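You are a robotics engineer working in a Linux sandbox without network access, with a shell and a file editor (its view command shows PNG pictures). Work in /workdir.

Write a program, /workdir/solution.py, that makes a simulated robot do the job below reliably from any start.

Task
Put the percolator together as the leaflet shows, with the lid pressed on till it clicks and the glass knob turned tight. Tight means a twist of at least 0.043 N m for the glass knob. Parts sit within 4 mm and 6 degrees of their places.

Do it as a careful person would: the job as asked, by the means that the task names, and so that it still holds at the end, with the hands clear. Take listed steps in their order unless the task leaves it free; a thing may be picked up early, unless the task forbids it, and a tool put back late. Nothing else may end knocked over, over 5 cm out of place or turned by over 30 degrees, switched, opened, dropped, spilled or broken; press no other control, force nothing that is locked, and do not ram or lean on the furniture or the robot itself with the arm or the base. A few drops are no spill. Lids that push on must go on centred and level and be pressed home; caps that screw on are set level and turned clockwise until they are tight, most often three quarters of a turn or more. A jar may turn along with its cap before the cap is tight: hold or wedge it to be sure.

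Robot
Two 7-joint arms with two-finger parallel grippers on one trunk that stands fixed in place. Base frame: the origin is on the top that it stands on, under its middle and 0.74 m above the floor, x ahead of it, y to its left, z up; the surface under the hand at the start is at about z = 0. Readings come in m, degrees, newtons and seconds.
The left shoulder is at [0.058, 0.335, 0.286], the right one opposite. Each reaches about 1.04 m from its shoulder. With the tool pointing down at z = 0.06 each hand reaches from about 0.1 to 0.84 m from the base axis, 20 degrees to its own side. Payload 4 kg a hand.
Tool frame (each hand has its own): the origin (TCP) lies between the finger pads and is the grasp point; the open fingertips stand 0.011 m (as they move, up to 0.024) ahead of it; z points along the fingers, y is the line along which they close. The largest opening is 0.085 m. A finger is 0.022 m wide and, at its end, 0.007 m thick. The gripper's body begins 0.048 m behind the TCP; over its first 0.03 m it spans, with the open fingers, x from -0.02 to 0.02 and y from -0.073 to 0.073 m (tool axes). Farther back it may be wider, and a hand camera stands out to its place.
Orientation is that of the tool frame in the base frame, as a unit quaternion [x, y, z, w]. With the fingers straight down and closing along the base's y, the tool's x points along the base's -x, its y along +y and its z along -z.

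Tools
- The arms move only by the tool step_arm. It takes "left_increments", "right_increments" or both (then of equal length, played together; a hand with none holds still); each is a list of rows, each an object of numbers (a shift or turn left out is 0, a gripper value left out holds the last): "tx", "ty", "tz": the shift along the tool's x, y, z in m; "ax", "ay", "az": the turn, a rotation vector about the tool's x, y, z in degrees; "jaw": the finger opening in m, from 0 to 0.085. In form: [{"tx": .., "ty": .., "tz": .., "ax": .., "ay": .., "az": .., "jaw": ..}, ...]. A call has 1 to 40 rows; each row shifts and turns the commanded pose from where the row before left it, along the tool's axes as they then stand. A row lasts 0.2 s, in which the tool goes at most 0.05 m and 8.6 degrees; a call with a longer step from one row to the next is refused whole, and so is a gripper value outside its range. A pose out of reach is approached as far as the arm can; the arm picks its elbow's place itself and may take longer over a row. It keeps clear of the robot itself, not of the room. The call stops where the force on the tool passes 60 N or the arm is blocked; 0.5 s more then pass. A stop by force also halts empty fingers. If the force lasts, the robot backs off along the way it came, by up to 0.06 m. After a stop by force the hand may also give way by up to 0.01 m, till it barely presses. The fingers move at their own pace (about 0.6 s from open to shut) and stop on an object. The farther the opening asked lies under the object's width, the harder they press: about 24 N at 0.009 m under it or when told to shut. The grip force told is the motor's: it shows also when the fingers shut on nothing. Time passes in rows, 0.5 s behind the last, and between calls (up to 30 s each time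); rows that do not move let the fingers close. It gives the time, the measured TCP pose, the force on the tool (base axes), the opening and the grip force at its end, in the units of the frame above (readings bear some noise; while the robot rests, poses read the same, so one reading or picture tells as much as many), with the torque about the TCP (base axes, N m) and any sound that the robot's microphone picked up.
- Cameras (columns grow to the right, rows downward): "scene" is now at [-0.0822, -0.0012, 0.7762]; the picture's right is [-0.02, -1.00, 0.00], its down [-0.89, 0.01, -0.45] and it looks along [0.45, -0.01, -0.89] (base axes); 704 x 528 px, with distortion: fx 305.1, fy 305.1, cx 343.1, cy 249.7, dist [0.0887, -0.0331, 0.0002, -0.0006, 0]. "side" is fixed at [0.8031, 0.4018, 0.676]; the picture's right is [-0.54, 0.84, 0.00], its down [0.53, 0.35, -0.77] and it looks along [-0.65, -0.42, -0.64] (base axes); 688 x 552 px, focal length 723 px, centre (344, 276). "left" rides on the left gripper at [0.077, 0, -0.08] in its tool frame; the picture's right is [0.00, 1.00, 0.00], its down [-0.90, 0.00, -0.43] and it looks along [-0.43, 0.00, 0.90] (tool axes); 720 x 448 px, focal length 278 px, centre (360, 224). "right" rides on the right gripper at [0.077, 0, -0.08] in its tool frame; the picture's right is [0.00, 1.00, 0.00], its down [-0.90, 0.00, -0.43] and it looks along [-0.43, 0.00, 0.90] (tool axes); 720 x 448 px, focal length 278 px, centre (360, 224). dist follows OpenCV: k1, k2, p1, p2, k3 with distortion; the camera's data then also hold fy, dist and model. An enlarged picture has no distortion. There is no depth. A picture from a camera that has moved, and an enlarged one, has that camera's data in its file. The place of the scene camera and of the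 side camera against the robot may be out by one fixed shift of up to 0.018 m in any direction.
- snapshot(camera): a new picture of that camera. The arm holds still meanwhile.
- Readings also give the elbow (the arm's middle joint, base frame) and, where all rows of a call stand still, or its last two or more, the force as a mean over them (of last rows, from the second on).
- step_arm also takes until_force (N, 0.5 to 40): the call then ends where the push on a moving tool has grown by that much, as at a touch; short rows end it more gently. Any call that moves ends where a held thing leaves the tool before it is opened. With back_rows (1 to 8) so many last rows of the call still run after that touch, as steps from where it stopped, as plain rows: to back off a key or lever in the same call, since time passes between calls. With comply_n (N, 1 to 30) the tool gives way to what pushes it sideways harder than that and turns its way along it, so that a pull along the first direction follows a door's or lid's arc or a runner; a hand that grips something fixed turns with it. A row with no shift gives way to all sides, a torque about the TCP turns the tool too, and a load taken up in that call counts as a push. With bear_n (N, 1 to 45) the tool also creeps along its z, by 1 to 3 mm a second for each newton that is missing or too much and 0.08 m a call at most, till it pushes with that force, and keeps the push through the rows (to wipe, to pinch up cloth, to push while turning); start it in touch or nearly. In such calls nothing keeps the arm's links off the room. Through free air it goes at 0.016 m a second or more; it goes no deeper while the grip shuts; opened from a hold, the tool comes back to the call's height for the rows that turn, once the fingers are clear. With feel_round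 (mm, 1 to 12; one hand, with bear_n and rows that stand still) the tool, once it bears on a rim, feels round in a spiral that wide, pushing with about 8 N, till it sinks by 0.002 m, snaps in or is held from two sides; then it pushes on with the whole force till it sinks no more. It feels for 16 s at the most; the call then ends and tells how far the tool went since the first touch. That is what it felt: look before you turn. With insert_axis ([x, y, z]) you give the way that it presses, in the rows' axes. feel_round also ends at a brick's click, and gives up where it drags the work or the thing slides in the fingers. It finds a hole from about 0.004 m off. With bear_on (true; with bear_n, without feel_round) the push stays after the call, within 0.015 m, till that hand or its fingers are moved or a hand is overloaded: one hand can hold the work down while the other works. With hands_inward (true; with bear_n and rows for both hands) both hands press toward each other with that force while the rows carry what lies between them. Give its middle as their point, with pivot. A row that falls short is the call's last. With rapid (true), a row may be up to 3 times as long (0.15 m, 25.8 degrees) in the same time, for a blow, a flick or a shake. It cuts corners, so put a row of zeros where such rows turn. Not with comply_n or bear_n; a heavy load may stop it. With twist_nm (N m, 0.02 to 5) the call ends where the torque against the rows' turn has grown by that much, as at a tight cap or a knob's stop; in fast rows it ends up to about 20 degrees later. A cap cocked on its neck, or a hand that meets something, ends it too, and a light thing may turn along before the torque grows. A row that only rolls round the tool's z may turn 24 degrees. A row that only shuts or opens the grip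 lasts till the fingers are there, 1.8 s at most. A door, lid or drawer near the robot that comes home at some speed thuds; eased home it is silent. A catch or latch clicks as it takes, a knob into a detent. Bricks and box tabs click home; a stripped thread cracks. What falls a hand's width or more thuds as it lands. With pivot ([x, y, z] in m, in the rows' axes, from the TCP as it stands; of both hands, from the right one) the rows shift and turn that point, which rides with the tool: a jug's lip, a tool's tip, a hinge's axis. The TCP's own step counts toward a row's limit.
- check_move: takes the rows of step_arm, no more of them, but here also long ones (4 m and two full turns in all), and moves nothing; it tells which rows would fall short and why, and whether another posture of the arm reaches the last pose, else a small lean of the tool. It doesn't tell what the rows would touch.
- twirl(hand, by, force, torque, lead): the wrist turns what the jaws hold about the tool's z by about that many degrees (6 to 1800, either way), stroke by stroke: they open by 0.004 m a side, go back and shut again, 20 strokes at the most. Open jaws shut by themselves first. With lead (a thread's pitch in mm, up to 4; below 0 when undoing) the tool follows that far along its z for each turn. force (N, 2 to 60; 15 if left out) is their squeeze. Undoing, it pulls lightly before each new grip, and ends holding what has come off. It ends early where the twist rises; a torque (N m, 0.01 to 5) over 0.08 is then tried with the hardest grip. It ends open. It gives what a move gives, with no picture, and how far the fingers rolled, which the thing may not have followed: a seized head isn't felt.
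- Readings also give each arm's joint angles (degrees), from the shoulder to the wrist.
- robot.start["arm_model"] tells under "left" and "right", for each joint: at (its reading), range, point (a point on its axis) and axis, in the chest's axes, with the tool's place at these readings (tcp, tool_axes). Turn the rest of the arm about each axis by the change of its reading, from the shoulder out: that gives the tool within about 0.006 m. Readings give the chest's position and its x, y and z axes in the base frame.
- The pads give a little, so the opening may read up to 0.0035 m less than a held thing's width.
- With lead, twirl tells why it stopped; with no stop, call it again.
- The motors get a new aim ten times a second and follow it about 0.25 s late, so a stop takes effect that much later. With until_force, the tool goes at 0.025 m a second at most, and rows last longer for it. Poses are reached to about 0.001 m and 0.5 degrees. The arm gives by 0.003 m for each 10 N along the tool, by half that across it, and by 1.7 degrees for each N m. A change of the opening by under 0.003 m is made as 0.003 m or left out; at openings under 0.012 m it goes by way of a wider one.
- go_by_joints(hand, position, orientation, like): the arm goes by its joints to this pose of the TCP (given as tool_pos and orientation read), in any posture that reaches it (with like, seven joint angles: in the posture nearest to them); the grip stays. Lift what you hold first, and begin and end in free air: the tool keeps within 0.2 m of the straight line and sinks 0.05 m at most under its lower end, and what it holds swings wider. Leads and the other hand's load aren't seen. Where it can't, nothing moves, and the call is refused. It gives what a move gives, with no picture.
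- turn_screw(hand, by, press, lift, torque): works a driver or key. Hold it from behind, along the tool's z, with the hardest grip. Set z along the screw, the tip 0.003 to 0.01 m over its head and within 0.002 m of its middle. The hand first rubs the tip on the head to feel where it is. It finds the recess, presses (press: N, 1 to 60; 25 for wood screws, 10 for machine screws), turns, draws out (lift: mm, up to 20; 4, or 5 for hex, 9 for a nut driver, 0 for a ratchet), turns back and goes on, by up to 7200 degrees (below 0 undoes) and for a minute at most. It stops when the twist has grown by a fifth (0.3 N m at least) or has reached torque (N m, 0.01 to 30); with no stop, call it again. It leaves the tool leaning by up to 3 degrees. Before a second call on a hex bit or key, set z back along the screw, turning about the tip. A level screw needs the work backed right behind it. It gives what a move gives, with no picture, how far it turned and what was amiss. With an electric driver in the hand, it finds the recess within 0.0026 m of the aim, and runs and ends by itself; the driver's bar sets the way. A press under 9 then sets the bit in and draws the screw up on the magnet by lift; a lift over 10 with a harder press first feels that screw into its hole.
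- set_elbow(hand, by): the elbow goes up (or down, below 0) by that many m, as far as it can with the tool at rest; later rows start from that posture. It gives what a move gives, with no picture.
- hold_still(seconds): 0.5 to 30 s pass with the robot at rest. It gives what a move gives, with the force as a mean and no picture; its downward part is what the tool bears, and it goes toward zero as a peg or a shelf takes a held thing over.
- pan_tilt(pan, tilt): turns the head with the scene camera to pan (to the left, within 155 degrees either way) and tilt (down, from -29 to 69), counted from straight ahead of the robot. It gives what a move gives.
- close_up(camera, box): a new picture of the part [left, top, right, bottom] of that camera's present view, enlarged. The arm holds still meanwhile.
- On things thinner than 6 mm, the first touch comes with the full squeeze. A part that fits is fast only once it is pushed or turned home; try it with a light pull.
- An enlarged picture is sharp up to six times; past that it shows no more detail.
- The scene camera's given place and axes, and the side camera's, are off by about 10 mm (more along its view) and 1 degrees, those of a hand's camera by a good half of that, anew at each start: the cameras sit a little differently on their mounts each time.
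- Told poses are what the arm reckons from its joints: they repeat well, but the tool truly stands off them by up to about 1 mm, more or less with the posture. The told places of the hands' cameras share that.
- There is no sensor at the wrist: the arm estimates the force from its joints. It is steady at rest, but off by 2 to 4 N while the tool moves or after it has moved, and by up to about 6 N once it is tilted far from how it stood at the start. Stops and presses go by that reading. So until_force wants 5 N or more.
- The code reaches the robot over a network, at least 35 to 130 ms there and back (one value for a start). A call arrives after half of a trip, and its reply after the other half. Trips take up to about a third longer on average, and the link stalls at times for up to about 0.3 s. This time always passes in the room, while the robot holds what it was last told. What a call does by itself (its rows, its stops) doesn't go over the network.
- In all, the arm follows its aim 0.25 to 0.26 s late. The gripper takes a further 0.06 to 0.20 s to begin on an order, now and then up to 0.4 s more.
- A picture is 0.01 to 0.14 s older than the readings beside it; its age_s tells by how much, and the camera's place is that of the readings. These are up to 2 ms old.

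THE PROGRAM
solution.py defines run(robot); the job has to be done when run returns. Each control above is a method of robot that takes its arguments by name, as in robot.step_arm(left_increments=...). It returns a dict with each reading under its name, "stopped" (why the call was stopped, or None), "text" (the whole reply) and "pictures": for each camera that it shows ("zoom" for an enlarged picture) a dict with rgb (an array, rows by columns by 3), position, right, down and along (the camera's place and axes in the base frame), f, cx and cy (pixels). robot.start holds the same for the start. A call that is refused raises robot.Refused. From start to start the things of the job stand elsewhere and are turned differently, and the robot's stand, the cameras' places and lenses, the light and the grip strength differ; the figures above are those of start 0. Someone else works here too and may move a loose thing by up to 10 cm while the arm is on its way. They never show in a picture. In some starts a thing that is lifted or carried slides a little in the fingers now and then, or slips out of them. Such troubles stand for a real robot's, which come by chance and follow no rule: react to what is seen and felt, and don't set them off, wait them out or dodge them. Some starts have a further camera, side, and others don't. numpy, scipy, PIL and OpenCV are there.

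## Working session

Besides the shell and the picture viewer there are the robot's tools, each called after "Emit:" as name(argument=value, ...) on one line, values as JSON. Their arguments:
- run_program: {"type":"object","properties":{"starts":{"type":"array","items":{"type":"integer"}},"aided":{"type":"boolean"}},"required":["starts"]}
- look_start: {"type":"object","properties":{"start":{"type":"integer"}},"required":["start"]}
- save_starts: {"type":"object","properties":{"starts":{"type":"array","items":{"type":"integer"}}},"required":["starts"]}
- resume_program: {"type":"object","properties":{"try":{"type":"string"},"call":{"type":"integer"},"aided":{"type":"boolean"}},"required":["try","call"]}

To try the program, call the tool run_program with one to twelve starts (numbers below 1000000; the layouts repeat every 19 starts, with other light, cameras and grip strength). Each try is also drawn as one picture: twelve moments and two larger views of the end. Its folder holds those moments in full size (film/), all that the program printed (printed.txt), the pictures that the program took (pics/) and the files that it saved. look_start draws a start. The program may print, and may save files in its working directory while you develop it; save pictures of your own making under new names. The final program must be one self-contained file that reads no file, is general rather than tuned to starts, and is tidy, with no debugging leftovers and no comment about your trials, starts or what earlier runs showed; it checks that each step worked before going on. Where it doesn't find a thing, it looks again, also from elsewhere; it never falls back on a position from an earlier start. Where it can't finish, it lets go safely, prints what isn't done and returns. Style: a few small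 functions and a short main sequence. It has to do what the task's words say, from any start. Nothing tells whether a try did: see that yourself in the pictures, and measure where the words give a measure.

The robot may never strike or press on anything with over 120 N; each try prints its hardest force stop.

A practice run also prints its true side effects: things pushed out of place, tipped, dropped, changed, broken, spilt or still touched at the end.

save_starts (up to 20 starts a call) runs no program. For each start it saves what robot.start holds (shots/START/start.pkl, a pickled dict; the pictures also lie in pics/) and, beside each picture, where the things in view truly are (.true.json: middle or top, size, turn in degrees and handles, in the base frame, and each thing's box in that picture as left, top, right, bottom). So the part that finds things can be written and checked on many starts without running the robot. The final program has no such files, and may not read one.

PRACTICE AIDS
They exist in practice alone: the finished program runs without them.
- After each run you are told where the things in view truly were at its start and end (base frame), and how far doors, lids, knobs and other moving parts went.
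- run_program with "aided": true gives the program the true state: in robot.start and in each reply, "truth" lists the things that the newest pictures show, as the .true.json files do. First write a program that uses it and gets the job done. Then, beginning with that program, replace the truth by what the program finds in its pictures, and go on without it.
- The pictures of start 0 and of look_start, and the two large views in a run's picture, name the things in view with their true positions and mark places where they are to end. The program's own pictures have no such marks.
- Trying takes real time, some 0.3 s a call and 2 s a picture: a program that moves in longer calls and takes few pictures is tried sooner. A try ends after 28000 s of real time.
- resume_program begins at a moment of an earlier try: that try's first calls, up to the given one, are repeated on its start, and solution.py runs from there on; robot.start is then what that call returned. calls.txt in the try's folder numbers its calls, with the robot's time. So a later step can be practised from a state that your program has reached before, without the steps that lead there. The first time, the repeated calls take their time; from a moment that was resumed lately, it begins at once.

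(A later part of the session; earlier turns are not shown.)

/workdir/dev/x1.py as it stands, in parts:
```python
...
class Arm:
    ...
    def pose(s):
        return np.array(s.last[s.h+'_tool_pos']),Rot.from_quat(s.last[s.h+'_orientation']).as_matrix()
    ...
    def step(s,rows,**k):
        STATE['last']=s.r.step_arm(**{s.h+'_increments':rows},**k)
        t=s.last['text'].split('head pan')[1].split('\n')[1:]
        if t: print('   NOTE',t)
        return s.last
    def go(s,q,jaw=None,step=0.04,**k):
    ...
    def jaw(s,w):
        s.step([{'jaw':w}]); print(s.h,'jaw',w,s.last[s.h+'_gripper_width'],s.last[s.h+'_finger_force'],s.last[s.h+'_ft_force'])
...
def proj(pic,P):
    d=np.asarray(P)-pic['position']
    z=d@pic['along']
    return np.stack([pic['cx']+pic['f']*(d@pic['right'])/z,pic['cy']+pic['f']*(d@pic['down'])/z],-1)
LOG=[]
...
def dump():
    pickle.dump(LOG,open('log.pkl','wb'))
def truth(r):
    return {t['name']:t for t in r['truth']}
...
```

```bash
cd /workdir && cut -c1-130 runs/011_start4/printed.txt | head -70
```

```text
back 239.8 0.1669 yaw 130.8 [-0.9, -0.8, 0.0] 0.08 0.05 0.0 None
right jaw 0 0.0333 21.6 [0.2, -0.5, 0.0]
shut 240.7 0.167 yaw 130.8 [0.2, -0.5, 0.0] 0.04 0.0333 21.6 None
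turn 242.3 0.1666 yaw 90.9 [-2.1, -1.4, 10.1] -0.11 0.0333 22.2 None
    [('percolator pot', 118.0), ('percolator lid', 59.0), ('glass knob', -37.0)] {'name': 'glass knob', 'centre': [0.305, -0.04, 0
turn 243.3 0.1665 yaw 85.7 [-1.9, -1.7, 10.2] -0.06 0.0333 21.8 None
[-0.06, -0.07, -0.06, -0.06, -0.06] -0.062
    [('percolator pot', 118.0), ('percolator lid', 59.0), ('glass knob', -43.0)] {'name': 'glass knob', 'centre': [0.305, -0.04, 0
turn 248.1 0.1665 yaw 80.8 [-2.9, -1.0, 10.4] 0.08 0.0333 21.4 None
[0.08, 0.09, 0.08, 0.09, 0.09] 0.086
    [('percolator pot', 118.0), ('percolator lid', 59.0), ('glass knob', -48.0)] {'name': 'glass knob', 'centre': [0.306, -0.04, 0
turn 252.9 0.1665 yaw 75.9 [-1.7, -1.1, 8.1] -0.02 0.0333 21.3 None
[-0.02, 0.0, -0.01, -0.01, -0.01] -0.01
    [('percolator pot', 118.0), ('percolator lid', 59.0), ('glass knob', -52.0)] {'name': 'glass knob', 'centre': [0.306, -0.04, 0
turn 257.7 0.1665 yaw 70.9 [0.2, -2.1, 8.5] -0.02 0.0333 21.4 None
[-0.01, -0.02, -0.01, -0.02, -0.02] -0.016
    [('percolator pot', 118.0), ('percolator lid', 59.0), ('glass knob', -57.0)] {'name': 'glass knob', 'centre': [0.306, -0.04, 0
turn 262.5 0.1664 yaw 65.8 [-0.6, -3.3, 11.8] 0.1 0.0333 21.8 None
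[0.11, 0.1, 0.1, 0.11, 0.11] 0.106
    [('percolator pot', 118.0), ('percolator lid', 59.0), ('glass knob', -63.0)] {'name': 'glass knob', 'centre': [0.306, -0.04, 0
turn 267.3 0.1663 yaw 61.0 [-0.7, -2.1, 11.4] 0.06 0.0333 22.0 None
[0.05, 0.05, 0.04, 0.05, 0.05] 0.048
    [('percolator pot', 118.0), ('percolator lid', 59.0), ('glass knob', -67.0)] {'name': 'glass knob', 'centre': [0.306, -0.04, 0
turn 272.2 0.1663 yaw 55.7 [0.5, 0.5, 9.3] 0.02 0.0333 22.2 None
[0.03, 0.02, 0.02, 0.02, 0.01] 0.02
    [('percolator pot', 118.0), ('percolator lid', 59.0), ('glass knob', -73.0)] {'name': 'glass knob', 'centre': [0.306, -0.04, 0
turn 277.0 0.1662 yaw 51.1 [-1.6, 0.8, 9.9] 0.08 0.0333 22.3 None
[0.08, 0.08, 0.08, 0.07, 0.07] 0.076
    [('percolator pot', 118.0), ('percolator lid', 59.0), ('glass knob', -77.0)] {'name': 'glass knob', 'centre': [0.306, -0.04, 0
turn 281.7 0.1661 yaw 45.8 [0.1, 0.1, 9.1] 0.13 0.0333 22.0 None
[0.13, 0.12, 0.11, 0.1, 0.11] 0.114
    [('percolator pot', 118.0), ('percolator lid', 59.0), ('glass knob', -83.0)] {'name': 'glass knob', 'centre': [0.306, -0.04, 0
turn 286.5 0.1661 yaw 41.2 [-0.6, 1.8, 10.8] 0.18 0.0333 21.6 None
[0.17, 0.17, 0.16, 0.16, 0.16] 0.164
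    [('percolator pot', 117.0), ('percolator lid', 59.0), ('glass knob', -87.0)] {'name': 'glass knob', 'centre': [0.306, -0.04, 0
turn 291.3 0.1661 yaw 36.3 [-1.0, -0.6, 11.8] 0.15 0.0333 22.2 None
[0.13, 0.12, 0.1, 0.09, 0.08] 0.104
    [('percolator pot', 114.0), ('percolator lid', 54.0), ('glass knob', -93.0)] {'name': 'glass knob', 'centre': [0.306, -0.04, 0
turn 296.1 0.1659 yaw 31.2 [-1.0, 1.2, 9.4] 0.11 0.0333 21.3 None
[0.07, 0.06, 0.05, 0.04, 0.04] 0.052
    [('percolator pot', 110.0), ('percolator lid', 49.0), ('glass knob', -98.0)] {'name': 'glass knob', 'centre': [0.306, -0.04, 0
turn 300.9 0.1659 yaw 26.4 [-0.4, 1.8, 9.1] 0.17 0.0333 21.3 None
[0.13, 0.17, 0.1, 0.1, 0.09] 0.118
    [('percolator pot', 106.0), ('percolator lid', 44.0), ('glass knob', -102.0)] {'name': 'glass knob', 'centre': [0.306, -0.04, 
turn 305.7 0.1659 yaw 21.3 [-2.8, 1.2, 11.1] 0.32 0.0333 21.5 None
[0.22, 0.22, 0.2, 0.19, 0.19] 0.204
    [('percolator pot', 102.0), ('percolator lid', 40.0), ('glass knob', -107.0)] {'name': 'glass knob', 'centre': [0.306, -0.04, 
turn 310.5 0.1659 yaw 16.3 [-0.6, 2.2, 11.8] 0.25 0.0333 22.2 None
[0.2, 0.18, 0.19, 0.17, 0.17] 0.182
    [('percolator pot', 99.0), ('percolator lid', 35.0), ('glass knob', -112.0)] {'name': 'glass knob', 'centre': [0.306, -0.04, 0
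turn 315.3 0.1659 yaw 11.3 [-0.8, 1.0, 9.0] 0.14 0.0333 21.8 None
[0.11, 0.11, 0.1, 0.1, 0.09] 0.102
    [('percolator pot', 95.0), ('percolator lid', 30.0), ('glass knob', -117.0)] {'name': 'glass knob', 'centre': [0.306, -0.04, 0
right jaw 0.05 0.0496 0.0 [-1.7, 0.6, 0.6]
open 320.7 0.1659 yaw 11.3 [-1.7, 0.6, 0.6] 0.0 0.0496 0.0 None
    [('percolator pot', 95.0), ('percolator lid', 30.0), ('glass knob', -117.0)] {'name': 'glass knob', 'centre': [0.305, -0.04, 0
```

```bash
cd /workdir && tail -1 runs/011_start4/calls.txt | cut -c1-200; cat dev/x1.py > solution.py; cat >> solution.py <<'E'
def run(robot):
    R=Arm(robot,'right')
    def show(tag):
        r=R.last; p,Q=R.pose()
        print(tag,r['t'],p[2],'yaw',round(np.degrees(np.arctan2(Q[1,0],Q[0,0])),1),r['right_ft_force'],r['right_moment'][2],r['right_gripper_width'],r['right_finger_force'],r['stopped'])
    def tr():
        T=truth(robot.snapshot(camera='right')); print('   ',[(k,T[k]['yaw']) for k in ('percolator pot','percolator lid','glass knob')],T['glass knob']['foot_top_z'])
    R.step([{'az':-20}]*6); show('back')
    R.jaw(0); show('shut')
    for f in (15,20,28):
        R.step([{}]*6,bear_n=f)
        for k in range(4):
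            R.step([{'az':2.5}]*3,bear_n=f); show('turn%d'%f)
        tr()
    R.jaw(0.05); show('open'); tr()
E
```

```text
314 320.8 s snapshot
```

Emit:
resume_program(try="011_start4", call=314, aided=true)

```text
start 4: the program ran to its end; ended at 346 s after 22 calls; force stops 0; side effects: none; picture: runs/012_start4/film.png
truly, at the start (base frame, m): percolator pot middle [0.296, -0.025, 0.065], turned 118.0 degrees; pump stem middle [0.382, 0.313, 0.079], turned -104.0 degrees; basket spring middle [0.32, 0.29, 0.017], turned -78.0 degrees; coffee basket middle [0.301, 0.189, 0.033], turned -76.0 degrees; filter disc middle [0.413, 0.18, 0.016], turned 7.0 degrees; spreader plate middle [0.248, -0.227, 0.015], turned -88.0 degrees; percolator lid middle [0.388, -0.369, 0.022], turned 59.0 degrees; glass knob middle [0.242, -0.357, 0.024], turned -88.0 degrees; percolator leaflet middle [0.59, -0.053, 0.133], turned -85.0 degrees; percolator lid board middle [0.309, -0.284, 0.004], turned -88.0 degrees; percolator parts board middle [0.31, 0.273, 0.01], turned -86.0 degrees
truly, at the end (base frame, m): percolator pot middle [0.317, -0.024, 0.065], turned 54.0 degrees; pump stem middle [0.306, -0.037, 0.075], turned 134.0 degrees; coffee basket middle [0.306, -0.038, 0.091], turned 159.0 degrees; spreader plate middle [0.248, -0.227, 0.015], turned -88.0 degrees; percolator lid middle [0.307, -0.038, 0.135], turned -51.0 degrees; glass knob middle [0.307, -0.038, 0.157], turned 162.0 degrees; percolator leaflet middle [0.59, -0.053, 0.133], turned -85.0 degrees; percolator lid board middle [0.309, -0.284, 0.004], turned -88.0 degrees; lid middle [0.15, 0.71, 0.27], turned 90.0 degrees; percolator parts board middle [0.31, 0.273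, 0.01], turned -86.0 degrees; water bottle middle [0.15, 0.71, 0.167], turned 90.0 degrees
back 323.1 0.1615 yaw 131.1 [-0.8, 1.3, 0.1] -0.07 0.0496 0.0 None
right jaw 0 0.0333 21.3 [-1.5, 0.9, 0.8]
shut 324.8 0.1618 yaw 130.8 [-1.5, 0.9, 0.8] -0.07 0.0333 21.3 None
turn15 327.7 0.1617 yaw 123.9 [-1.3, 0.9, 15.2] 0.14 0.0333 21.9 None
turn15 328.8 0.1617 yaw 116.2 [-0.9, -0.1, 14.3] 0.2 0.0333 21.8 None
turn15 330.0 0.1617 yaw 108.8 [0.1, -0.7, 14.5] 0.21 0.0333 21.7 None
turn15 331.1 0.1617 yaw 101.4 [-0.1, 0.9, 14.1] 0.24 0.0333 21.9 None
    [('percolator pot', 75.0), ('percolator lid', 0.0), ('glass knob', -147.0)] [0.141, 0.172]
turn20 334.1 0.1617 yaw 93.9 [-3.1, 0.1, 19.1] 0.16 0.0333 21.1 None
turn20 335.3 0.1617 yaw 86.4 [-0.1, -0.8, 20.2] 0.2 0.0333 21.9 None
turn20 336.4 0.1616 yaw 78.9 [-2.1, 2.5, 21.1] 0.21 0.0333 22.0 None
turn20 337.6 0.1616 yaw 71.6 [-1.2, 3.2, 19.8] 0.18 0.0333 21.9 None
    [('percolator pot', 59.0), ('percolator lid', -28.0), ('glass knob', -175.0)] [0.141, 0.172]
turn28 340.6 0.1617 yaw 64.2 [-3.8, 0.8, 26.8] 0.21 0.0337 22.1 None
turn28 341.7 0.1616 yaw 56.7 [-3.4, 1.5, 26.8] 0.24 0.0337 22.0 None
turn28 342.9 0.1616 yaw 48.9 [-1.1, 1.1, 27.5] 0.28 0.0337 21.4 None
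turn28 344.0 0.1616 yaw 41.5 [-3.7, -1.0, 26.6] 0.29 0.0337 21.7 None
    [('percolator pot', 54.0), ('percolator lid', -51.0), ('glass knob', 162.0)] [0.141, 0.172]
right jaw 0.05 0.05 0.0 [0.3, 0.9, -0.1]
open 345.9 0.1613 yaw 41.3 [0.3, 0.9, -0.1] 0.08 0.05 0.0 None
    [('percolator pot', 54.0), ('percolator lid', -51.0), ('glass knob', 162.0)] [0.141, 0.172]
```

```bash
cd /workdir && cat dev/x1.py > solution.py; cat >> solution.py <<'E'
def run(robot):
  try:
    L=Arm(robot,'left');R=Arm(robot,'right')
    for a in (L,R):
        a.go([0.33,0.45*a.side,0.37,0])
    robot.pan_tilt(pan=0,tilt=58)
    r=robot.snapshot(camera='scene'); w=r['pictures']['scene']; LOG.append(dict(name='wide',pic=w,truth=r['truth']))
    for x in (0.28,0.68):
        for y in (0.36,0,-0.36):
            u,v=proj(w,[x,y,0]); s=0.27*w['f']/((np.array([x,y,0])-w['position'])@w['along'])
            r=robot.close_up(camera='scene',box=[int(u-s),int(v-s*.75),int(u+s),int(v+s*.75)])
            LOG.append(dict(name='tile',pic=r['pictures']['zoom'],truth=r['truth']))
  finally:
    dump()
E
```

```text
(no output)
```

Emit:
run_program(starts=[19,20,21,22,23,24,25,26,27,28,29,30], aided=true)

```text
start 19: the program ran to its end; ended at 13 s after 10 calls; force stops 0; side effects: none; picture: runs/013_start19/film.png
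truly, at the start (base frame, m): percolator pot middle [0.288, -0.004, 0.065], turned -88.0 degrees; pump stem middle [0.361, 0.308, 0.079], turned 107.0 degrees; basket spring middle [0.343, 0.158, 0.017], turned -4.0 degrees; coffee basket middle [0.252, 0.161, 0.033], turned -68.0 degrees; filter disc middle [0.213, 0.329, 0.016], turned -110.0 degrees; spreader plate middle [0.209, -0.249, 0.015], turned -178.0 degrees; percolator lid middle [0.375, -0.327, 0.022], turned -155.0 degrees; glass knob middle [0.178, -0.333, 0.024], turned -97.0 degrees; percolator parts board middle [0.28, 0.262, 0.01], turned -78.0 degrees; percolator leaflet middle [0.558, 0.012, 0.133], turned -91.0 degrees; percolator lid board middle [0.256, -0.272, 0.004], turned -97.0 degrees
truly, at the end (base frame, m): percolator pot middle [0.288, -0.004, 0.065], turned -88.0 degrees; pump stem middle [0.361, 0.308, 0.079], turned 107.0 degrees; basket spring middle [0.343, 0.158, 0.017], turned -4.0 degrees; coffee basket middle [0.252, 0.161, 0.033], turned -68.0 degrees; filter disc middle [0.213, 0.329, 0.016], turned -110.0 degrees; spreader plate middle [0.209, -0.249, 0.015], turned -178.0 degrees; percolator lid middle [0.375, -0.327, 0.022], turned -155.0 degrees; glass knob middle [0.178, -0.333, 0.024], turned -97.0 degrees; water bottle middle [0.1, 0.71, 0.167], turned 90.0 degrees; percolator parts board middle [0.28, 0.262, 0.01], turned -78.0 degrees; percolator lid board middle [0.256, -0.272, 0.004], turned -97.0 degrees
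left go [0.33, 0.45, 0.37, 0.0, 0.0, 0.0] err [-0.1 -0.3 -0.7] [-0.2  0.1  0.1] t 5.8 [-31.9, -2.2, -7.1, 97.2, -0.5, 85.0, 24.9] [1.0, -0.6, -0.9] 0.0852 0.0
right go [0.33, -0.45, 0.37, 0.0, 0.0, 0.0] err [-0.5  0.3  1.2] [0.2 0.1 0.1] t 11.6 [-24.9, -2.5, -0.3, 97.2, -0.3, 85.3, 24.4] [0.9, 0.3, 0.3] 0.0852 0.1

start 20: the program ran to its end; ended at 14 s after 10 calls; force stops 0; side effects: none; picture: runs/013_start20/film.png
truly, at the start (base frame, m): percolator pot middle [0.302, 0.001, 0.065], turned 96.0 degrees; pump stem middle [0.352, 0.235, 0.079], turned -72.0 degrees; basket spring middle [0.345, 0.159, 0.017], turned -21.0 degrees; coffee basket middle [0.24, 0.208, 0.033], turned 169.0 degrees; filter disc middle [0.206, 0.314, 0.016], turned -85.0 degrees; spreader plate middle [0.202, -0.215, 0.015], turned -90.0 degrees; percolator lid middle [0.394, -0.346, 0.02], turned 81.0 degrees; glass knob middle [0.172, -0.367, 0.024], turned -169.0 degrees; percolator leaflet middle [0.546, 0.006, 0.133], turned -94.0 degrees; percolator parts board middle [0.266, 0.257, 0.01], turned -85.0 degrees; percolator lid board middle [0.26, -0.275, 0.004], turned -90.0 degrees
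truly, at the end (base frame, m): percolator pot middle [0.302, 0.001, 0.065], turned 96.0 degrees; pump stem middle [0.352, 0.235, 0.079], turned -72.0 degrees; basket spring middle [0.345, 0.159, 0.017], turned -21.0 degrees; coffee basket middle [0.24, 0.208, 0.033], turned 169.0 degrees; filter disc middle [0.206, 0.314, 0.016], turned -85.0 degrees; spreader plate middle [0.202, -0.215, 0.015], turned -90.0 degrees; percolator lid middle [0.394, -0.346, 0.02], turned 81.0 degrees; glass knob middle [0.172, -0.367, 0.024], turned -169.0 degrees; percolator lid board middle [0.26, -0.275, 0.004], turned -90.0 degrees; water bottle middle [0.1, 0.71, 0.167], turned 90.0 degrees; percolator parts board middle [0.266, 0.257, 0.01], turned -85.0 degrees
left go [0.33, 0.45, 0.37, 0.0, 0.0, 0.0] err [0.1 0.4 0.4] [-0.1  0.3  0.1] t 5.8 [-21.4, -2.6, 2.9, 97.5, -0.1, 85.0, 24.4] [-0.2, -0.4, 0.5] 0.0853 0.1
right go [0.33, -0.45, 0.37, 0.0, 0.0, 0.0] err [ 0.   0.3 -1.2] [ 0.2  0.3 -0.2] t 11.8 [-28.6, -2.4, -3.9, 97.5, -0.5, 84.8, 24.9] [0.4, -0.1, -0.5] 0.0853 0.1

start 21: the program ran to its end; ended at 14 s after 10 calls; force stops 0; side effects: none; picture: runs/013_start21/film.png
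truly, at the start (base frame, m): percolator pot middle [0.257, 0.104, 0.065], turned 174.0 degrees; pump stem middle [0.42, 0.413, 0.079], turned -7.0 degrees; basket spring middle [0.42, 0.243, 0.017], turned 94.0 degrees; coffee basket middle [0.255, 0.285, 0.033], turned -90.0 degrees; filter disc middle [0.275, 0.414, 0.016], turned -25.0 degrees; spreader plate middle [0.367, -0.061, 0.015], turned -100.0 degrees; percolator lid middle [0.389, -0.222, 0.022], turned 69.0 degrees; glass knob middle [0.258, -0.223, 0.024], turned 171.0 degrees; percolator leaflet middle [0.608, 0.035, 0.133], turned -88.0 degrees; percolator lid board middle [0.306, -0.148, 0.004], turned -103.0 degrees; percolator parts board middle [0.31, 0.345, 0.01], turned -90.0 degrees; lid middle [0.15, 0.81, 0.27], turned 90.0 degrees
truly, at the end (base frame, m): percolator pot middle [0.257, 0.104, 0.065], turned 174.0 degrees; pump stem middle [0.42, 0.413, 0.079], turned -7.0 degrees; basket spring middle [0.42, 0.243, 0.017], turned 94.0 degrees; coffee basket middle [0.255, 0.285, 0.033], turned -90.0 degrees; filter disc middle [0.275, 0.414, 0.016], turned -25.0 degrees; spreader plate middle [0.367, -0.061, 0.015], turned -100.0 degrees; percolator lid middle [0.389, -0.222, 0.022], turned 69.0 degrees; glass knob middle [0.258, -0.223, 0.024], turned 171.0 degrees; percolator parts board middle [0.31, 0.345, 0.01], turned -90.0 degrees
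left go [0.33, 0.45, 0.37, 0.0, 0.0, 0.0] err [-0.2  0.   0.4] [0.  0.1 0. ] t 5.8 [-1.3, -3.3, 21.6, 97.9, 1.2, 85.2, 22.7] [1.1, 0.2, 0.2] 0.0853 0.0
right go [0.33, -0.45, 0.37, 0.0, 0.0, 0.0] err [ 0.5 -0.3 -0.7] [0.2 0.1 0.1] t 11.6 [4.2, -3.5, 26.9, 98.0, 1.3, 85.0, 22.5] [-1.2, 0.5, -0.8] 0.0853 0.0

start 22: the program ran to its end; ended at 13 s after 10 calls; force stops 0; side effects: none; picture: runs/013_start22/film.png
truly, at the start (base frame, m): percolator pot middle [0.215, 0.022, 0.065], turned -1.0 degrees; pump stem middle [0.34, 0.262, 0.079], turned -1.0 degrees; basket spring middle [0.245, 0.256, 0.017], turned -14.0 degrees; coffee basket middle [0.205, 0.185, 0.033], turned -90.0 degrees; filter disc middle [0.254, 0.327, 0.016], turned -6.0 degrees; spreader plate middle [0.272, -0.112, 0.007], turned -75.0 degrees; percolator lid middle [0.357, -0.376, 0.022], turned 161.0 degrees; glass knob middle [0.197, -0.366, 0.024], turned -147.0 degrees; percolator leaflet middle [0.53, -0.067, 0.133], turned -88.0 degrees; percolator parts board middle [0.26, 0.245, 0.01], turned -90.0 degrees; percolator lid board middle [0.287, -0.286, 0.004], turned -90.0 degrees
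truly, at the end (base frame, m): percolator pot middle [0.215, 0.022, 0.065], turned -1.0 degrees; pump stem middle [0.34, 0.262, 0.079], turned -1.0 degrees; basket spring middle [0.245, 0.256, 0.017], turned -14.0 degrees; coffee basket middle [0.205, 0.185, 0.033], turned -90.0 degrees; filter disc middle [0.254, 0.327, 0.016], turned -6.0 degrees; spreader plate middle [0.272, -0.112, 0.007], turned -75.0 degrees; percolator lid middle [0.357, -0.376, 0.022], turned 161.0 degrees; glass knob middle [0.197, -0.366, 0.024], turned -147.0 degrees; percolator lid board middle [0.287, -0.286, 0.004], turned -90.0 degrees; water bottle middle [0.1, 0.71, 0.167], turned 90.0 degrees; percolator parts board middle [0.26, 0.245, 0.01], turned -90.0 degrees
left go [0.33, 0.45, 0.37, 0.0, 0.0, 0.0] err [0.  0.9 1.1] [-0.1  0.  -0.2] t 5.8 [-3.8, -3.1, 19.4, 97.5, 1.0, 85.4, 23.0] [-0.6, -0.1, 0.0] 0.0853 0.0
right go [0.33, -0.45, 0.37, 0.0, 0.0, 0.0] err [-0.3 -0.4  0.5] [-0.1  0.1  0.2] t 11.6 [-6.5, -3.1, 16.7, 97.8, 0.9, 85.1, 22.9] [0.4, 1.1, -1.0] 0.0853 0.1

start 23: the program ran to its end; ended at 14 s after 10 calls; force stops 0; side effects: none; picture: runs/013_start23/film.png
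truly, at the start (base frame, m): percolator pot middle [0.296, -0.025, 0.065], turned 118.0 degrees; pump stem middle [0.382, 0.313, 0.079], turned -104.0 degrees; basket spring middle [0.32, 0.29, 0.017], turned -78.0 degrees; coffee basket middle [0.301, 0.189, 0.033], turned -76.0 degrees; filter disc middle [0.413, 0.18, 0.016], turned 7.0 degrees; spreader plate middle [0.248, -0.227, 0.015], turned -88.0 degrees; percolator lid middle [0.388, -0.369, 0.022], turned 59.0 degrees; glass knob middle [0.242, -0.357, 0.024], turned -88.0 degrees; percolator leaflet middle [0.59, -0.053, 0.133], turned -85.0 degrees; percolator parts board middle [0.31, 0.273, 0.01], turned -86.0 degrees; percolator lid board middle [0.309, -0.284, 0.004], turned -88.0 degrees
truly, at the end (base frame, m): percolator pot middle [0.296, -0.025, 0.065], turned 118.0 degrees; pump stem middle [0.382, 0.313, 0.079], turned -104.0 degrees; basket spring middle [0.32, 0.29, 0.017], turned -78.0 degrees; coffee basket middle [0.301, 0.189, 0.033], turned -76.0 degrees; filter disc middle [0.413, 0.18, 0.016], turned 7.0 degrees; spreader plate middle [0.248, -0.227, 0.015], turned -88.0 degrees; percolator lid middle [0.388, -0.369, 0.022], turned 59.0 degrees; glass knob middle [0.242, -0.357, 0.024], turned -88.0 degrees; percolator lid board middle [0.309, -0.284, 0.004], turned -88.0 degrees; percolator parts board middle [0.31, 0.273, 0.01], turned -86.0 degrees
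left go [0.33, 0.45, 0.37, 0.0, 0.0, 0.0] err [0.  0.2 0.8] [-0.2  0.2 -0.1] t 5.8 [-73.2, -1.9, -46.1, 96.0, -1.7, 85.3, 27.2] [0.1, 0.6, -1.1] 0.0853 0.1
right go [0.33, -0.45, 0.37, 0.0, 0.0, 0.0] err [-0.7 -0.7  0. ] [0.1 0.2 0.2] t 11.6 [-23.7, -2.6, 0.9, 97.5, -0.2, 85.0, 24.3] [0.2, 0.9, 1.0] 0.0853 0.1

start 24: the program ran to its end; ended at 13 s after 10 calls; force stops 0; side effects: none; picture: runs/013_start24/film.png
truly, at the start (base frame, m): percolator pot middle [0.349, 0.035, 0.065], turned -97.0 degrees; pump stem middle [0.366, 0.277, 0.079], turned 76.0 degrees; basket spring middle [0.33, 0.205, 0.017], turned -44.0 degrees; coffee basket middle [0.261, 0.22, 0.033], turned -92.0 degrees; filter disc middle [0.265, 0.342, 0.016], turned -92.0 degrees; spreader plate middle [0.283, -0.142, 0.015], turned 50.0 degrees; percolator lid middle [0.305, -0.361, 0.021], turned 132.0 degrees; glass knob middle [0.424, -0.183, 0.024], turned -169.0 degrees; percolator parts board middle [0.318, 0.279, 0.01], turned -92.0 degrees; percolator leaflet middle [0.622, -0.005, 0.133], turned -90.0 degrees; percolator lid board middle [0.31, -0.225, 0.004], turned -90.0 degrees
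truly, at the end (base frame, m): percolator pot middle [0.349, 0.035, 0.065], turned -97.0 degrees; pump stem middle [0.366, 0.277, 0.079], turned 76.0 degrees; basket spring middle [0.33, 0.205, 0.017], turned -44.0 degrees; coffee basket middle [0.261, 0.22, 0.033], turned -92.0 degrees; filter disc middle [0.265, 0.342, 0.016], turned -92.0 degrees; spreader plate middle [0.283, -0.142, 0.015], turned 50.0 degrees; percolator lid middle [0.305, -0.361, 0.021], turned 132.0 degrees; glass knob middle [0.424, -0.183, 0.024], turned -169.0 degrees; percolator parts board middle [0.318, 0.279, 0.01], turned -92.0 degrees; percolator lid board middle [0.31, -0.225, 0.004], turned -90.0 degrees
left go [0.33, 0.45, 0.37, 0.0, 0.0, 0.0] err [ 0.1  0.3 -0.4] [0.1 0.2 0. ] t 5.8 [-33.2, -2.4, -8.5, 97.3, -0.4, 84.8, 24.8] [-0.6, -0.2, -0.5] 0.0853 0.1
right go [0.33, -0.45, 0.37, 0.0, 0.0, 0.0] err [-0.8 -0.1 -0.3] [0.2 0.1 0.3] t 11.5 [-2.3, -3.3, 20.9, 98.0, 1.0, 85.1, 22.7] [-0.6, 0.2, -0.3] 0.0853 0.1

start 25: the program ran to its end; ended at 14 s after 10 calls; force stops 0; side effects: none; picture: runs/013_start25/film.png
truly, at the start (base frame, m): percolator pot middle [0.526, 0.01, 0.065], turned -121.0 degrees; pump stem middle [0.211, 0.066, 0.079], turned -38.0 degrees; basket spring middle [0.361, 0.059, 0.017], turned -42.0 degrees; coffee basket middle [0.309, -0.053, 0.033], turned -13.0 degrees; filter disc middle [0.193, -0.095, 0.016], turned 0.0 degrees; spreader plate middle [0.715, -0.098, 0.015], turned 0.0 degrees; percolator lid middle [0.853, -0.068, 0.022], turned 41.0 degrees; glass knob middle [0.706, 0.161, 0.018], turned 33.0 degrees; percolator leaflet middle [0.504, 0.269, 0.133], turned 1.0 degrees; percolator parts board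 middle [0.255, -0.04, 0.01], turned 0.0 degrees
truly, at the end (base frame, m): percolator pot middle [0.526, 0.01, 0.065], turned -121.0 degrees; pump stem middle [0.211, 0.066, 0.079], turned -38.0 degrees; basket spring middle [0.361, 0.059, 0.017], turned -42.0 degrees; coffee basket middle [0.309, -0.053, 0.033], turned -13.0 degrees; filter disc middle [0.193, -0.095, 0.016], turned 0.0 degrees; spreader plate middle [0.715, -0.098, 0.015], turned 0.0 degrees; percolator lid middle [0.853, -0.068, 0.022], turned 41.0 degrees; glass knob middle [0.706, 0.161, 0.018], turned 33.0 degrees; percolator leaflet middle [0.504, 0.269, 0.133], turned 1.0 degrees
left go [0.33, 0.45, 0.37, 0.0, 0.0, 0.0] err [ 0.8  0.4 -0.9] [ 0.   0.2 -0.1] t 5.8 [-32.5, -2.3, -7.7, 97.3, -0.4, 84.8, 24.7] [0.5, -0.7, -0.9] 0.0851 0.0
right go [0.33, -0.45, 0.37, 0.0, 0.0, 0.0] err [-0.1 -0.4  0.2] [0.3 0.2 0.2] t 11.7 [-24.8, -2.5, -0.1, 97.4, -0.4, 85.0, 24.6] [0.8, 0.8, 0.3] 0.0851 0.1

start 26: the program ran to its end; ended at 13 s after 10 calls; force stops 0; side effects: none; picture: runs/013_start26/film.png
truly, at the start (base frame, m): percolator pot middle [0.352, -0.01, 0.065], turned -97.0 degrees; pump stem middle [0.373, 0.307, 0.079], turned -90.0 degrees; basket spring middle [0.361, 0.246, 0.017], turned 167.0 degrees; coffee basket middle [0.296, 0.159, 0.033], turned -18.0 degrees; filter disc middle [0.256, 0.308, 0.016], turned -90.0 degrees; spreader plate middle [0.371, -0.186, 0.015], turned -4.0 degrees; percolator lid middle [0.201, -0.152, 0.019], turned 91.0 degrees; glass knob middle [0.215, -0.317, 0.024], turned -166.0 degrees; percolator parts board middle [0.311, 0.247, 0.01], turned -90.0 degrees; percolator leaflet middle [0.587, 0.062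, 0.133], turned -100.0 degrees; percolator lid board middle [0.31, -0.275, 0.004], turned -90.0 degrees
truly, at the end (base frame, m): percolator pot middle [0.352, -0.01, 0.065], turned -97.0 degrees; pump stem middle [0.373, 0.307, 0.079], turned -90.0 degrees; basket spring middle [0.361, 0.246, 0.017], turned 167.0 degrees; coffee basket middle [0.296, 0.159, 0.033], turned -18.0 degrees; filter disc middle [0.256, 0.308, 0.016], turned -90.0 degrees; spreader plate middle [0.371, -0.186, 0.015], turned -4.0 degrees; percolator lid middle [0.201, -0.152, 0.019], turned 91.0 degrees; glass knob middle [0.215, -0.317, 0.024], turned -166.0 degrees; percolator lid board middle [0.31, -0.275, 0.004], turned -90.0 degrees; percolator parts board middle [0.311, 0.247, 0.01], turned -90.0 degrees
left go [0.33, 0.45, 0.37, 0.0, 0.0, 0.0] err [-0.3  0.2  0.2] [ 0.1 -0.2 -0.2] t 5.8 [-48.6, -1.9, -23.3, 96.6, -0.6, 85.3, 25.1] [0.7, 0.9, 1.0] 0.0853 0.0
right go [0.33, -0.45, 0.37, 0.0, 0.0, 0.0] err [ 0.5 -0.3  0.3] [-0.1 -0.2  0.3] t 11.6 [0.2, -3.1, 22.8, 97.7, 1.4, 85.3, 22.2] [-1.0, -0.7, 0.6] 0.0853 0.0

start 27: the program ran to its end; ended at 13 s after 10 calls; force stops 0; side effects: none; picture: runs/013_start27/film.png
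truly, at the start (base frame, m): percolator pot middle [0.305, -0.03, 0.065], turned -166.0 degrees; pump stem middle [0.41, 0.235, 0.079], turned 137.0 degrees; basket spring middle [0.418, 0.158, 0.017], turned -102.0 degrees; coffee basket middle [0.281, 0.145, 0.033], turned 94.0 degrees; filter disc middle [0.271, 0.31, 0.016], turned -96.0 degrees; spreader plate middle [0.263, -0.186, 0.015], turned -7.0 degrees; percolator lid middle [0.438, -0.37, 0.02], turned 93.0 degrees; glass knob middle [0.296, -0.326, 0.024], turned 99.0 degrees; percolator parts board middle [0.32, 0.243, 0.01], turned -96.0 degrees; percolator lid board middle [0.32, -0.275, 0.004], turned -79.0 degrees; percolator leaflet middle [0.621, 0.014, 0.133], turned -90.0 degrees
truly, at the end (base frame, m): percolator pot middle [0.305, -0.03, 0.065], turned -166.0 degrees; pump stem middle [0.41, 0.235, 0.079], turned 137.0 degrees; basket spring middle [0.418, 0.158, 0.017], turned -102.0 degrees; coffee basket middle [0.281, 0.145, 0.033], turned 94.0 degrees; filter disc middle [0.271, 0.31, 0.016], turned -96.0 degrees; spreader plate middle [0.263, -0.186, 0.015], turned -7.0 degrees; percolator lid middle [0.438, -0.37, 0.02], turned 93.0 degrees; glass knob middle [0.296, -0.326, 0.024], turned 99.0 degrees; percolator lid board middle [0.32, -0.275, 0.004], turned -79.0 degrees; percolator parts board middle [0.32, 0.243, 0.01], turned -96.0 degrees
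left go [0.33, 0.45, 0.37, 0.0, 0.0, 0.0] err [-0.2 -0.4  0.2] [-0.2 -0.1 -0.2] t 5.8 [-24.7, -2.3, -0.4, 97.1, -0.1, 85.4, 24.1] [-0.8, 0.5, 0.3] 0.0851 0.1
right go [0.33, -0.45, 0.37, 0.0, 0.0, 0.0] err [-0.6 -0.7  0.5] [0.2 0.1 0.1] t 11.6 [-38.1, -2.2, -12.8, 96.9, -0.7, 85.2, 25.3] [-1.2, 0.1, 2.1] 0.0851 0.1

start 28: the program ran to its end; ended at 13 s after 10 calls; force stops 0; side effects: none; picture: runs/013_start28/film.png
truly, at the start (base frame, m): percolator pot middle [0.343, -0.025, 0.065], turned 81.0 degrees; pump stem middle [0.374, 0.269, 0.079], turned 127.0 degrees; basket spring middle [0.305, 0.125, 0.017], turned -16.0 degrees; coffee basket middle [0.224, 0.17, 0.033], turned -135.0 degrees; filter disc middle [0.223, 0.302, 0.016], turned 148.0 degrees; spreader plate middle [0.31, -0.21, 0.015], turned -9.0 degrees; percolator lid middle [0.143, -0.166, 0.019], turned 147.0 degrees; glass knob middle [0.176, -0.314, 0.024], turned 114.0 degrees; percolator leaflet middle [0.559, -0.012, 0.133], turned -92.0 degrees; percolator parts board middle [0.263, 0.251, 0.01], turned -93.0 degrees; percolator lid board middle [0.257, -0.281, 0.004], turned -92.0 degrees
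truly, at the end (base frame, m): percolator pot middle [0.343, -0.025, 0.065], turned 81.0 degrees; pump stem middle [0.374, 0.269, 0.079], turned 127.0 degrees; basket spring middle [0.305, 0.125, 0.017], turned -16.0 degrees; coffee basket middle [0.224, 0.17, 0.033], turned -135.0 degrees; filter disc middle [0.223, 0.302, 0.016], turned 148.0 degrees; spreader plate middle [0.31, -0.21, 0.015], turned -9.0 degrees; percolator lid middle [0.143, -0.166, 0.019], turned 147.0 degrees; glass knob middle [0.176, -0.314, 0.024], turned 114.0 degrees; percolator lid board middle [0.257, -0.281, 0.004], turned -92.0 degrees; water bottle middle [0.1, 0.71, 0.167], turned 90.0 degrees; percolator parts board middle [0.263, 0.251, 0.01], turned -93.0 degrees
left go [0.33, 0.45, 0.37, 0.0, 0.0, 0.0] err [0.7 0.7 0.2] [-0.2  0.2 -0.1] t 5.8 [-33.2, -2.2, -8.2, 97.0, -0.6, 85.1, 24.9] [0.9, 0.1, 0.2] 0.0853 0.1
right go [0.33, -0.45, 0.37, 0.0, 0.0, 0.0] err [0.2 0.2 0.3] [-0.1  0.1  0. ] t 11.7 [-12.6, -2.9, 10.9, 97.6, 0.6, 85.0, 23.5] [-1.4, 1.6, 1.0] 0.0853 0.0

start 29: the program ran to its end; ended at 14 s after 10 calls; force stops 0; side effects: none; picture: runs/013_start29/film.png
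truly, at the start (base frame, m): percolator pot middle [0.351, 0.041, 0.065], turned -1.0 degrees; pump stem middle [0.39, 0.343, 0.079], turned -77.0 degrees; basket spring middle [0.288, 0.15, 0.007], turned -177.0 degrees; coffee basket middle [0.418, 0.207, 0.033], turned -149.0 degrees; filter disc middle [0.255, 0.357, 0.016], turned -90.0 degrees; spreader plate middle [0.296, -0.123, 0.015], turned -148.0 degrees; percolator lid middle [0.243, -0.352, 0.021], turned -161.0 degrees; glass knob middle [0.171, -0.044, 0.016], turned 82.0 degrees; percolator leaflet middle [0.609, 0.03, 0.133], turned -88.0 degrees; percolator lid board middle [0.309, -0.214, 0.004], turned -87.0 degrees; percolator parts board middle [0.31, 0.295, 0.01], turned -90.0 degrees
truly, at the end (base frame, m): percolator pot middle [0.351, 0.041, 0.065], turned -1.0 degrees; pump stem middle [0.39, 0.343, 0.079], turned -77.0 degrees; basket spring middle [0.288, 0.15, 0.007], turned -177.0 degrees; coffee basket middle [0.418, 0.207, 0.033], turned -149.0 degrees; filter disc middle [0.255, 0.357, 0.016], turned -90.0 degrees; spreader plate middle [0.296, -0.123, 0.015], turned -148.0 degrees; percolator lid middle [0.243, -0.352, 0.021], turned -161.0 degrees; glass knob middle [0.171, -0.044, 0.016], turned 82.0 degrees; percolator parts board middle [0.31, 0.295, 0.01], turned -90.0 degrees; percolator lid board middle [0.309, -0.214, 0.004], turned -87.0 degrees
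left go [0.33, 0.45, 0.37, 0.0, 0.0, 0.0] err [ 0.8  0.7 -0.6] [ 0.1 -0.1 -0.1] t 5.9 [-5.7, -2.9, 17.4, 97.7, 1.0, 85.1, 22.9] [-0.3, -0.3, -0.7] 0.0853 0.0
right go [0.33, -0.45, 0.37, 0.0, 0.0, 0.0] err [-1.  -0.1 -0.6] [0.3 0.2 0.2] t 11.7 [-28.3, -2.5, -3.4, 97.4, -0.5, 85.0, 24.7] [1.4, 0.8, 1.0] 0.0853 0.0

start 30: the program ran to its end; ended at 13 s after 10 calls; force stops 0; side effects: none; picture: runs/013_start30/film.png
truly, at the start (base frame, m): percolator pot middle [0.35, -0.075, 0.065], turned 19.0 degrees; pump stem middle [0.411, 0.182, 0.079], turned 94.0 degrees; basket spring middle [0.375, 0.116, 0.017], turned -112.0 degrees; coffee basket middle [0.278, 0.114, 0.033], turned -146.0 degrees; filter disc middle [0.253, 0.223, 0.016], turned -89.0 degrees; spreader plate middle [0.337, -0.218, 0.015], turned 92.0 degrees; percolator lid middle [0.416, -0.459, 0.019], turned -146.0 degrees; glass knob middle [0.246, -0.366, 0.024], turned 163.0 degrees; percolator leaflet middle [0.584, -0.001, 0.133], turned -89.0 degrees; percolator parts board middle [0.309, 0.162, 0.01], turned -89.0 degrees; percolator lid board middle [0.309, -0.327, 0.004], turned -89.0 degrees
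truly, at the end (base frame, m): percolator pot middle [0.35, -0.075, 0.065], turned 19.0 degrees; pump stem middle [0.411, 0.182, 0.079], turned 94.0 degrees; basket spring middle [0.375, 0.116, 0.017], turned -112.0 degrees; coffee basket middle [0.278, 0.114, 0.033], turned -146.0 degrees; filter disc middle [0.253, 0.223, 0.016], turned -89.0 degrees; spreader plate middle [0.337, -0.218, 0.015], turned 92.0 degrees; percolator lid middle [0.416, -0.459, 0.019], turned -146.0 degrees; glass knob middle [0.246, -0.366, 0.024], turned 163.0 degrees; water bottle middle [0.15, 0.66, 0.167], turned 90.0 degrees; percolator lid board middle [0.309, -0.327, 0.004], turned -89.0 degrees
left go [0.33, 0.45, 0.37, 0.0, 0.0, 0.0] err [-1.2  0.3  0.7] [0. 0. 0.] t 5.8 [-10.5, -3.0, 13.0, 97.6, 0.7, 85.3, 23.4] [0.8, 0.7, -1.1] 0.0853 0.0
right go [0.33, -0.45, 0.37, 0.0, 0.0, 0.0] err [0.6 0.2 0. ] [ 0.1  0.  -0.1] t 11.6 [46.1, -8.9, 61.4, 98.7, 7.7, 85.6, 14.5] [1.4, 1.0, 1.3] 0.0853 0.0
```

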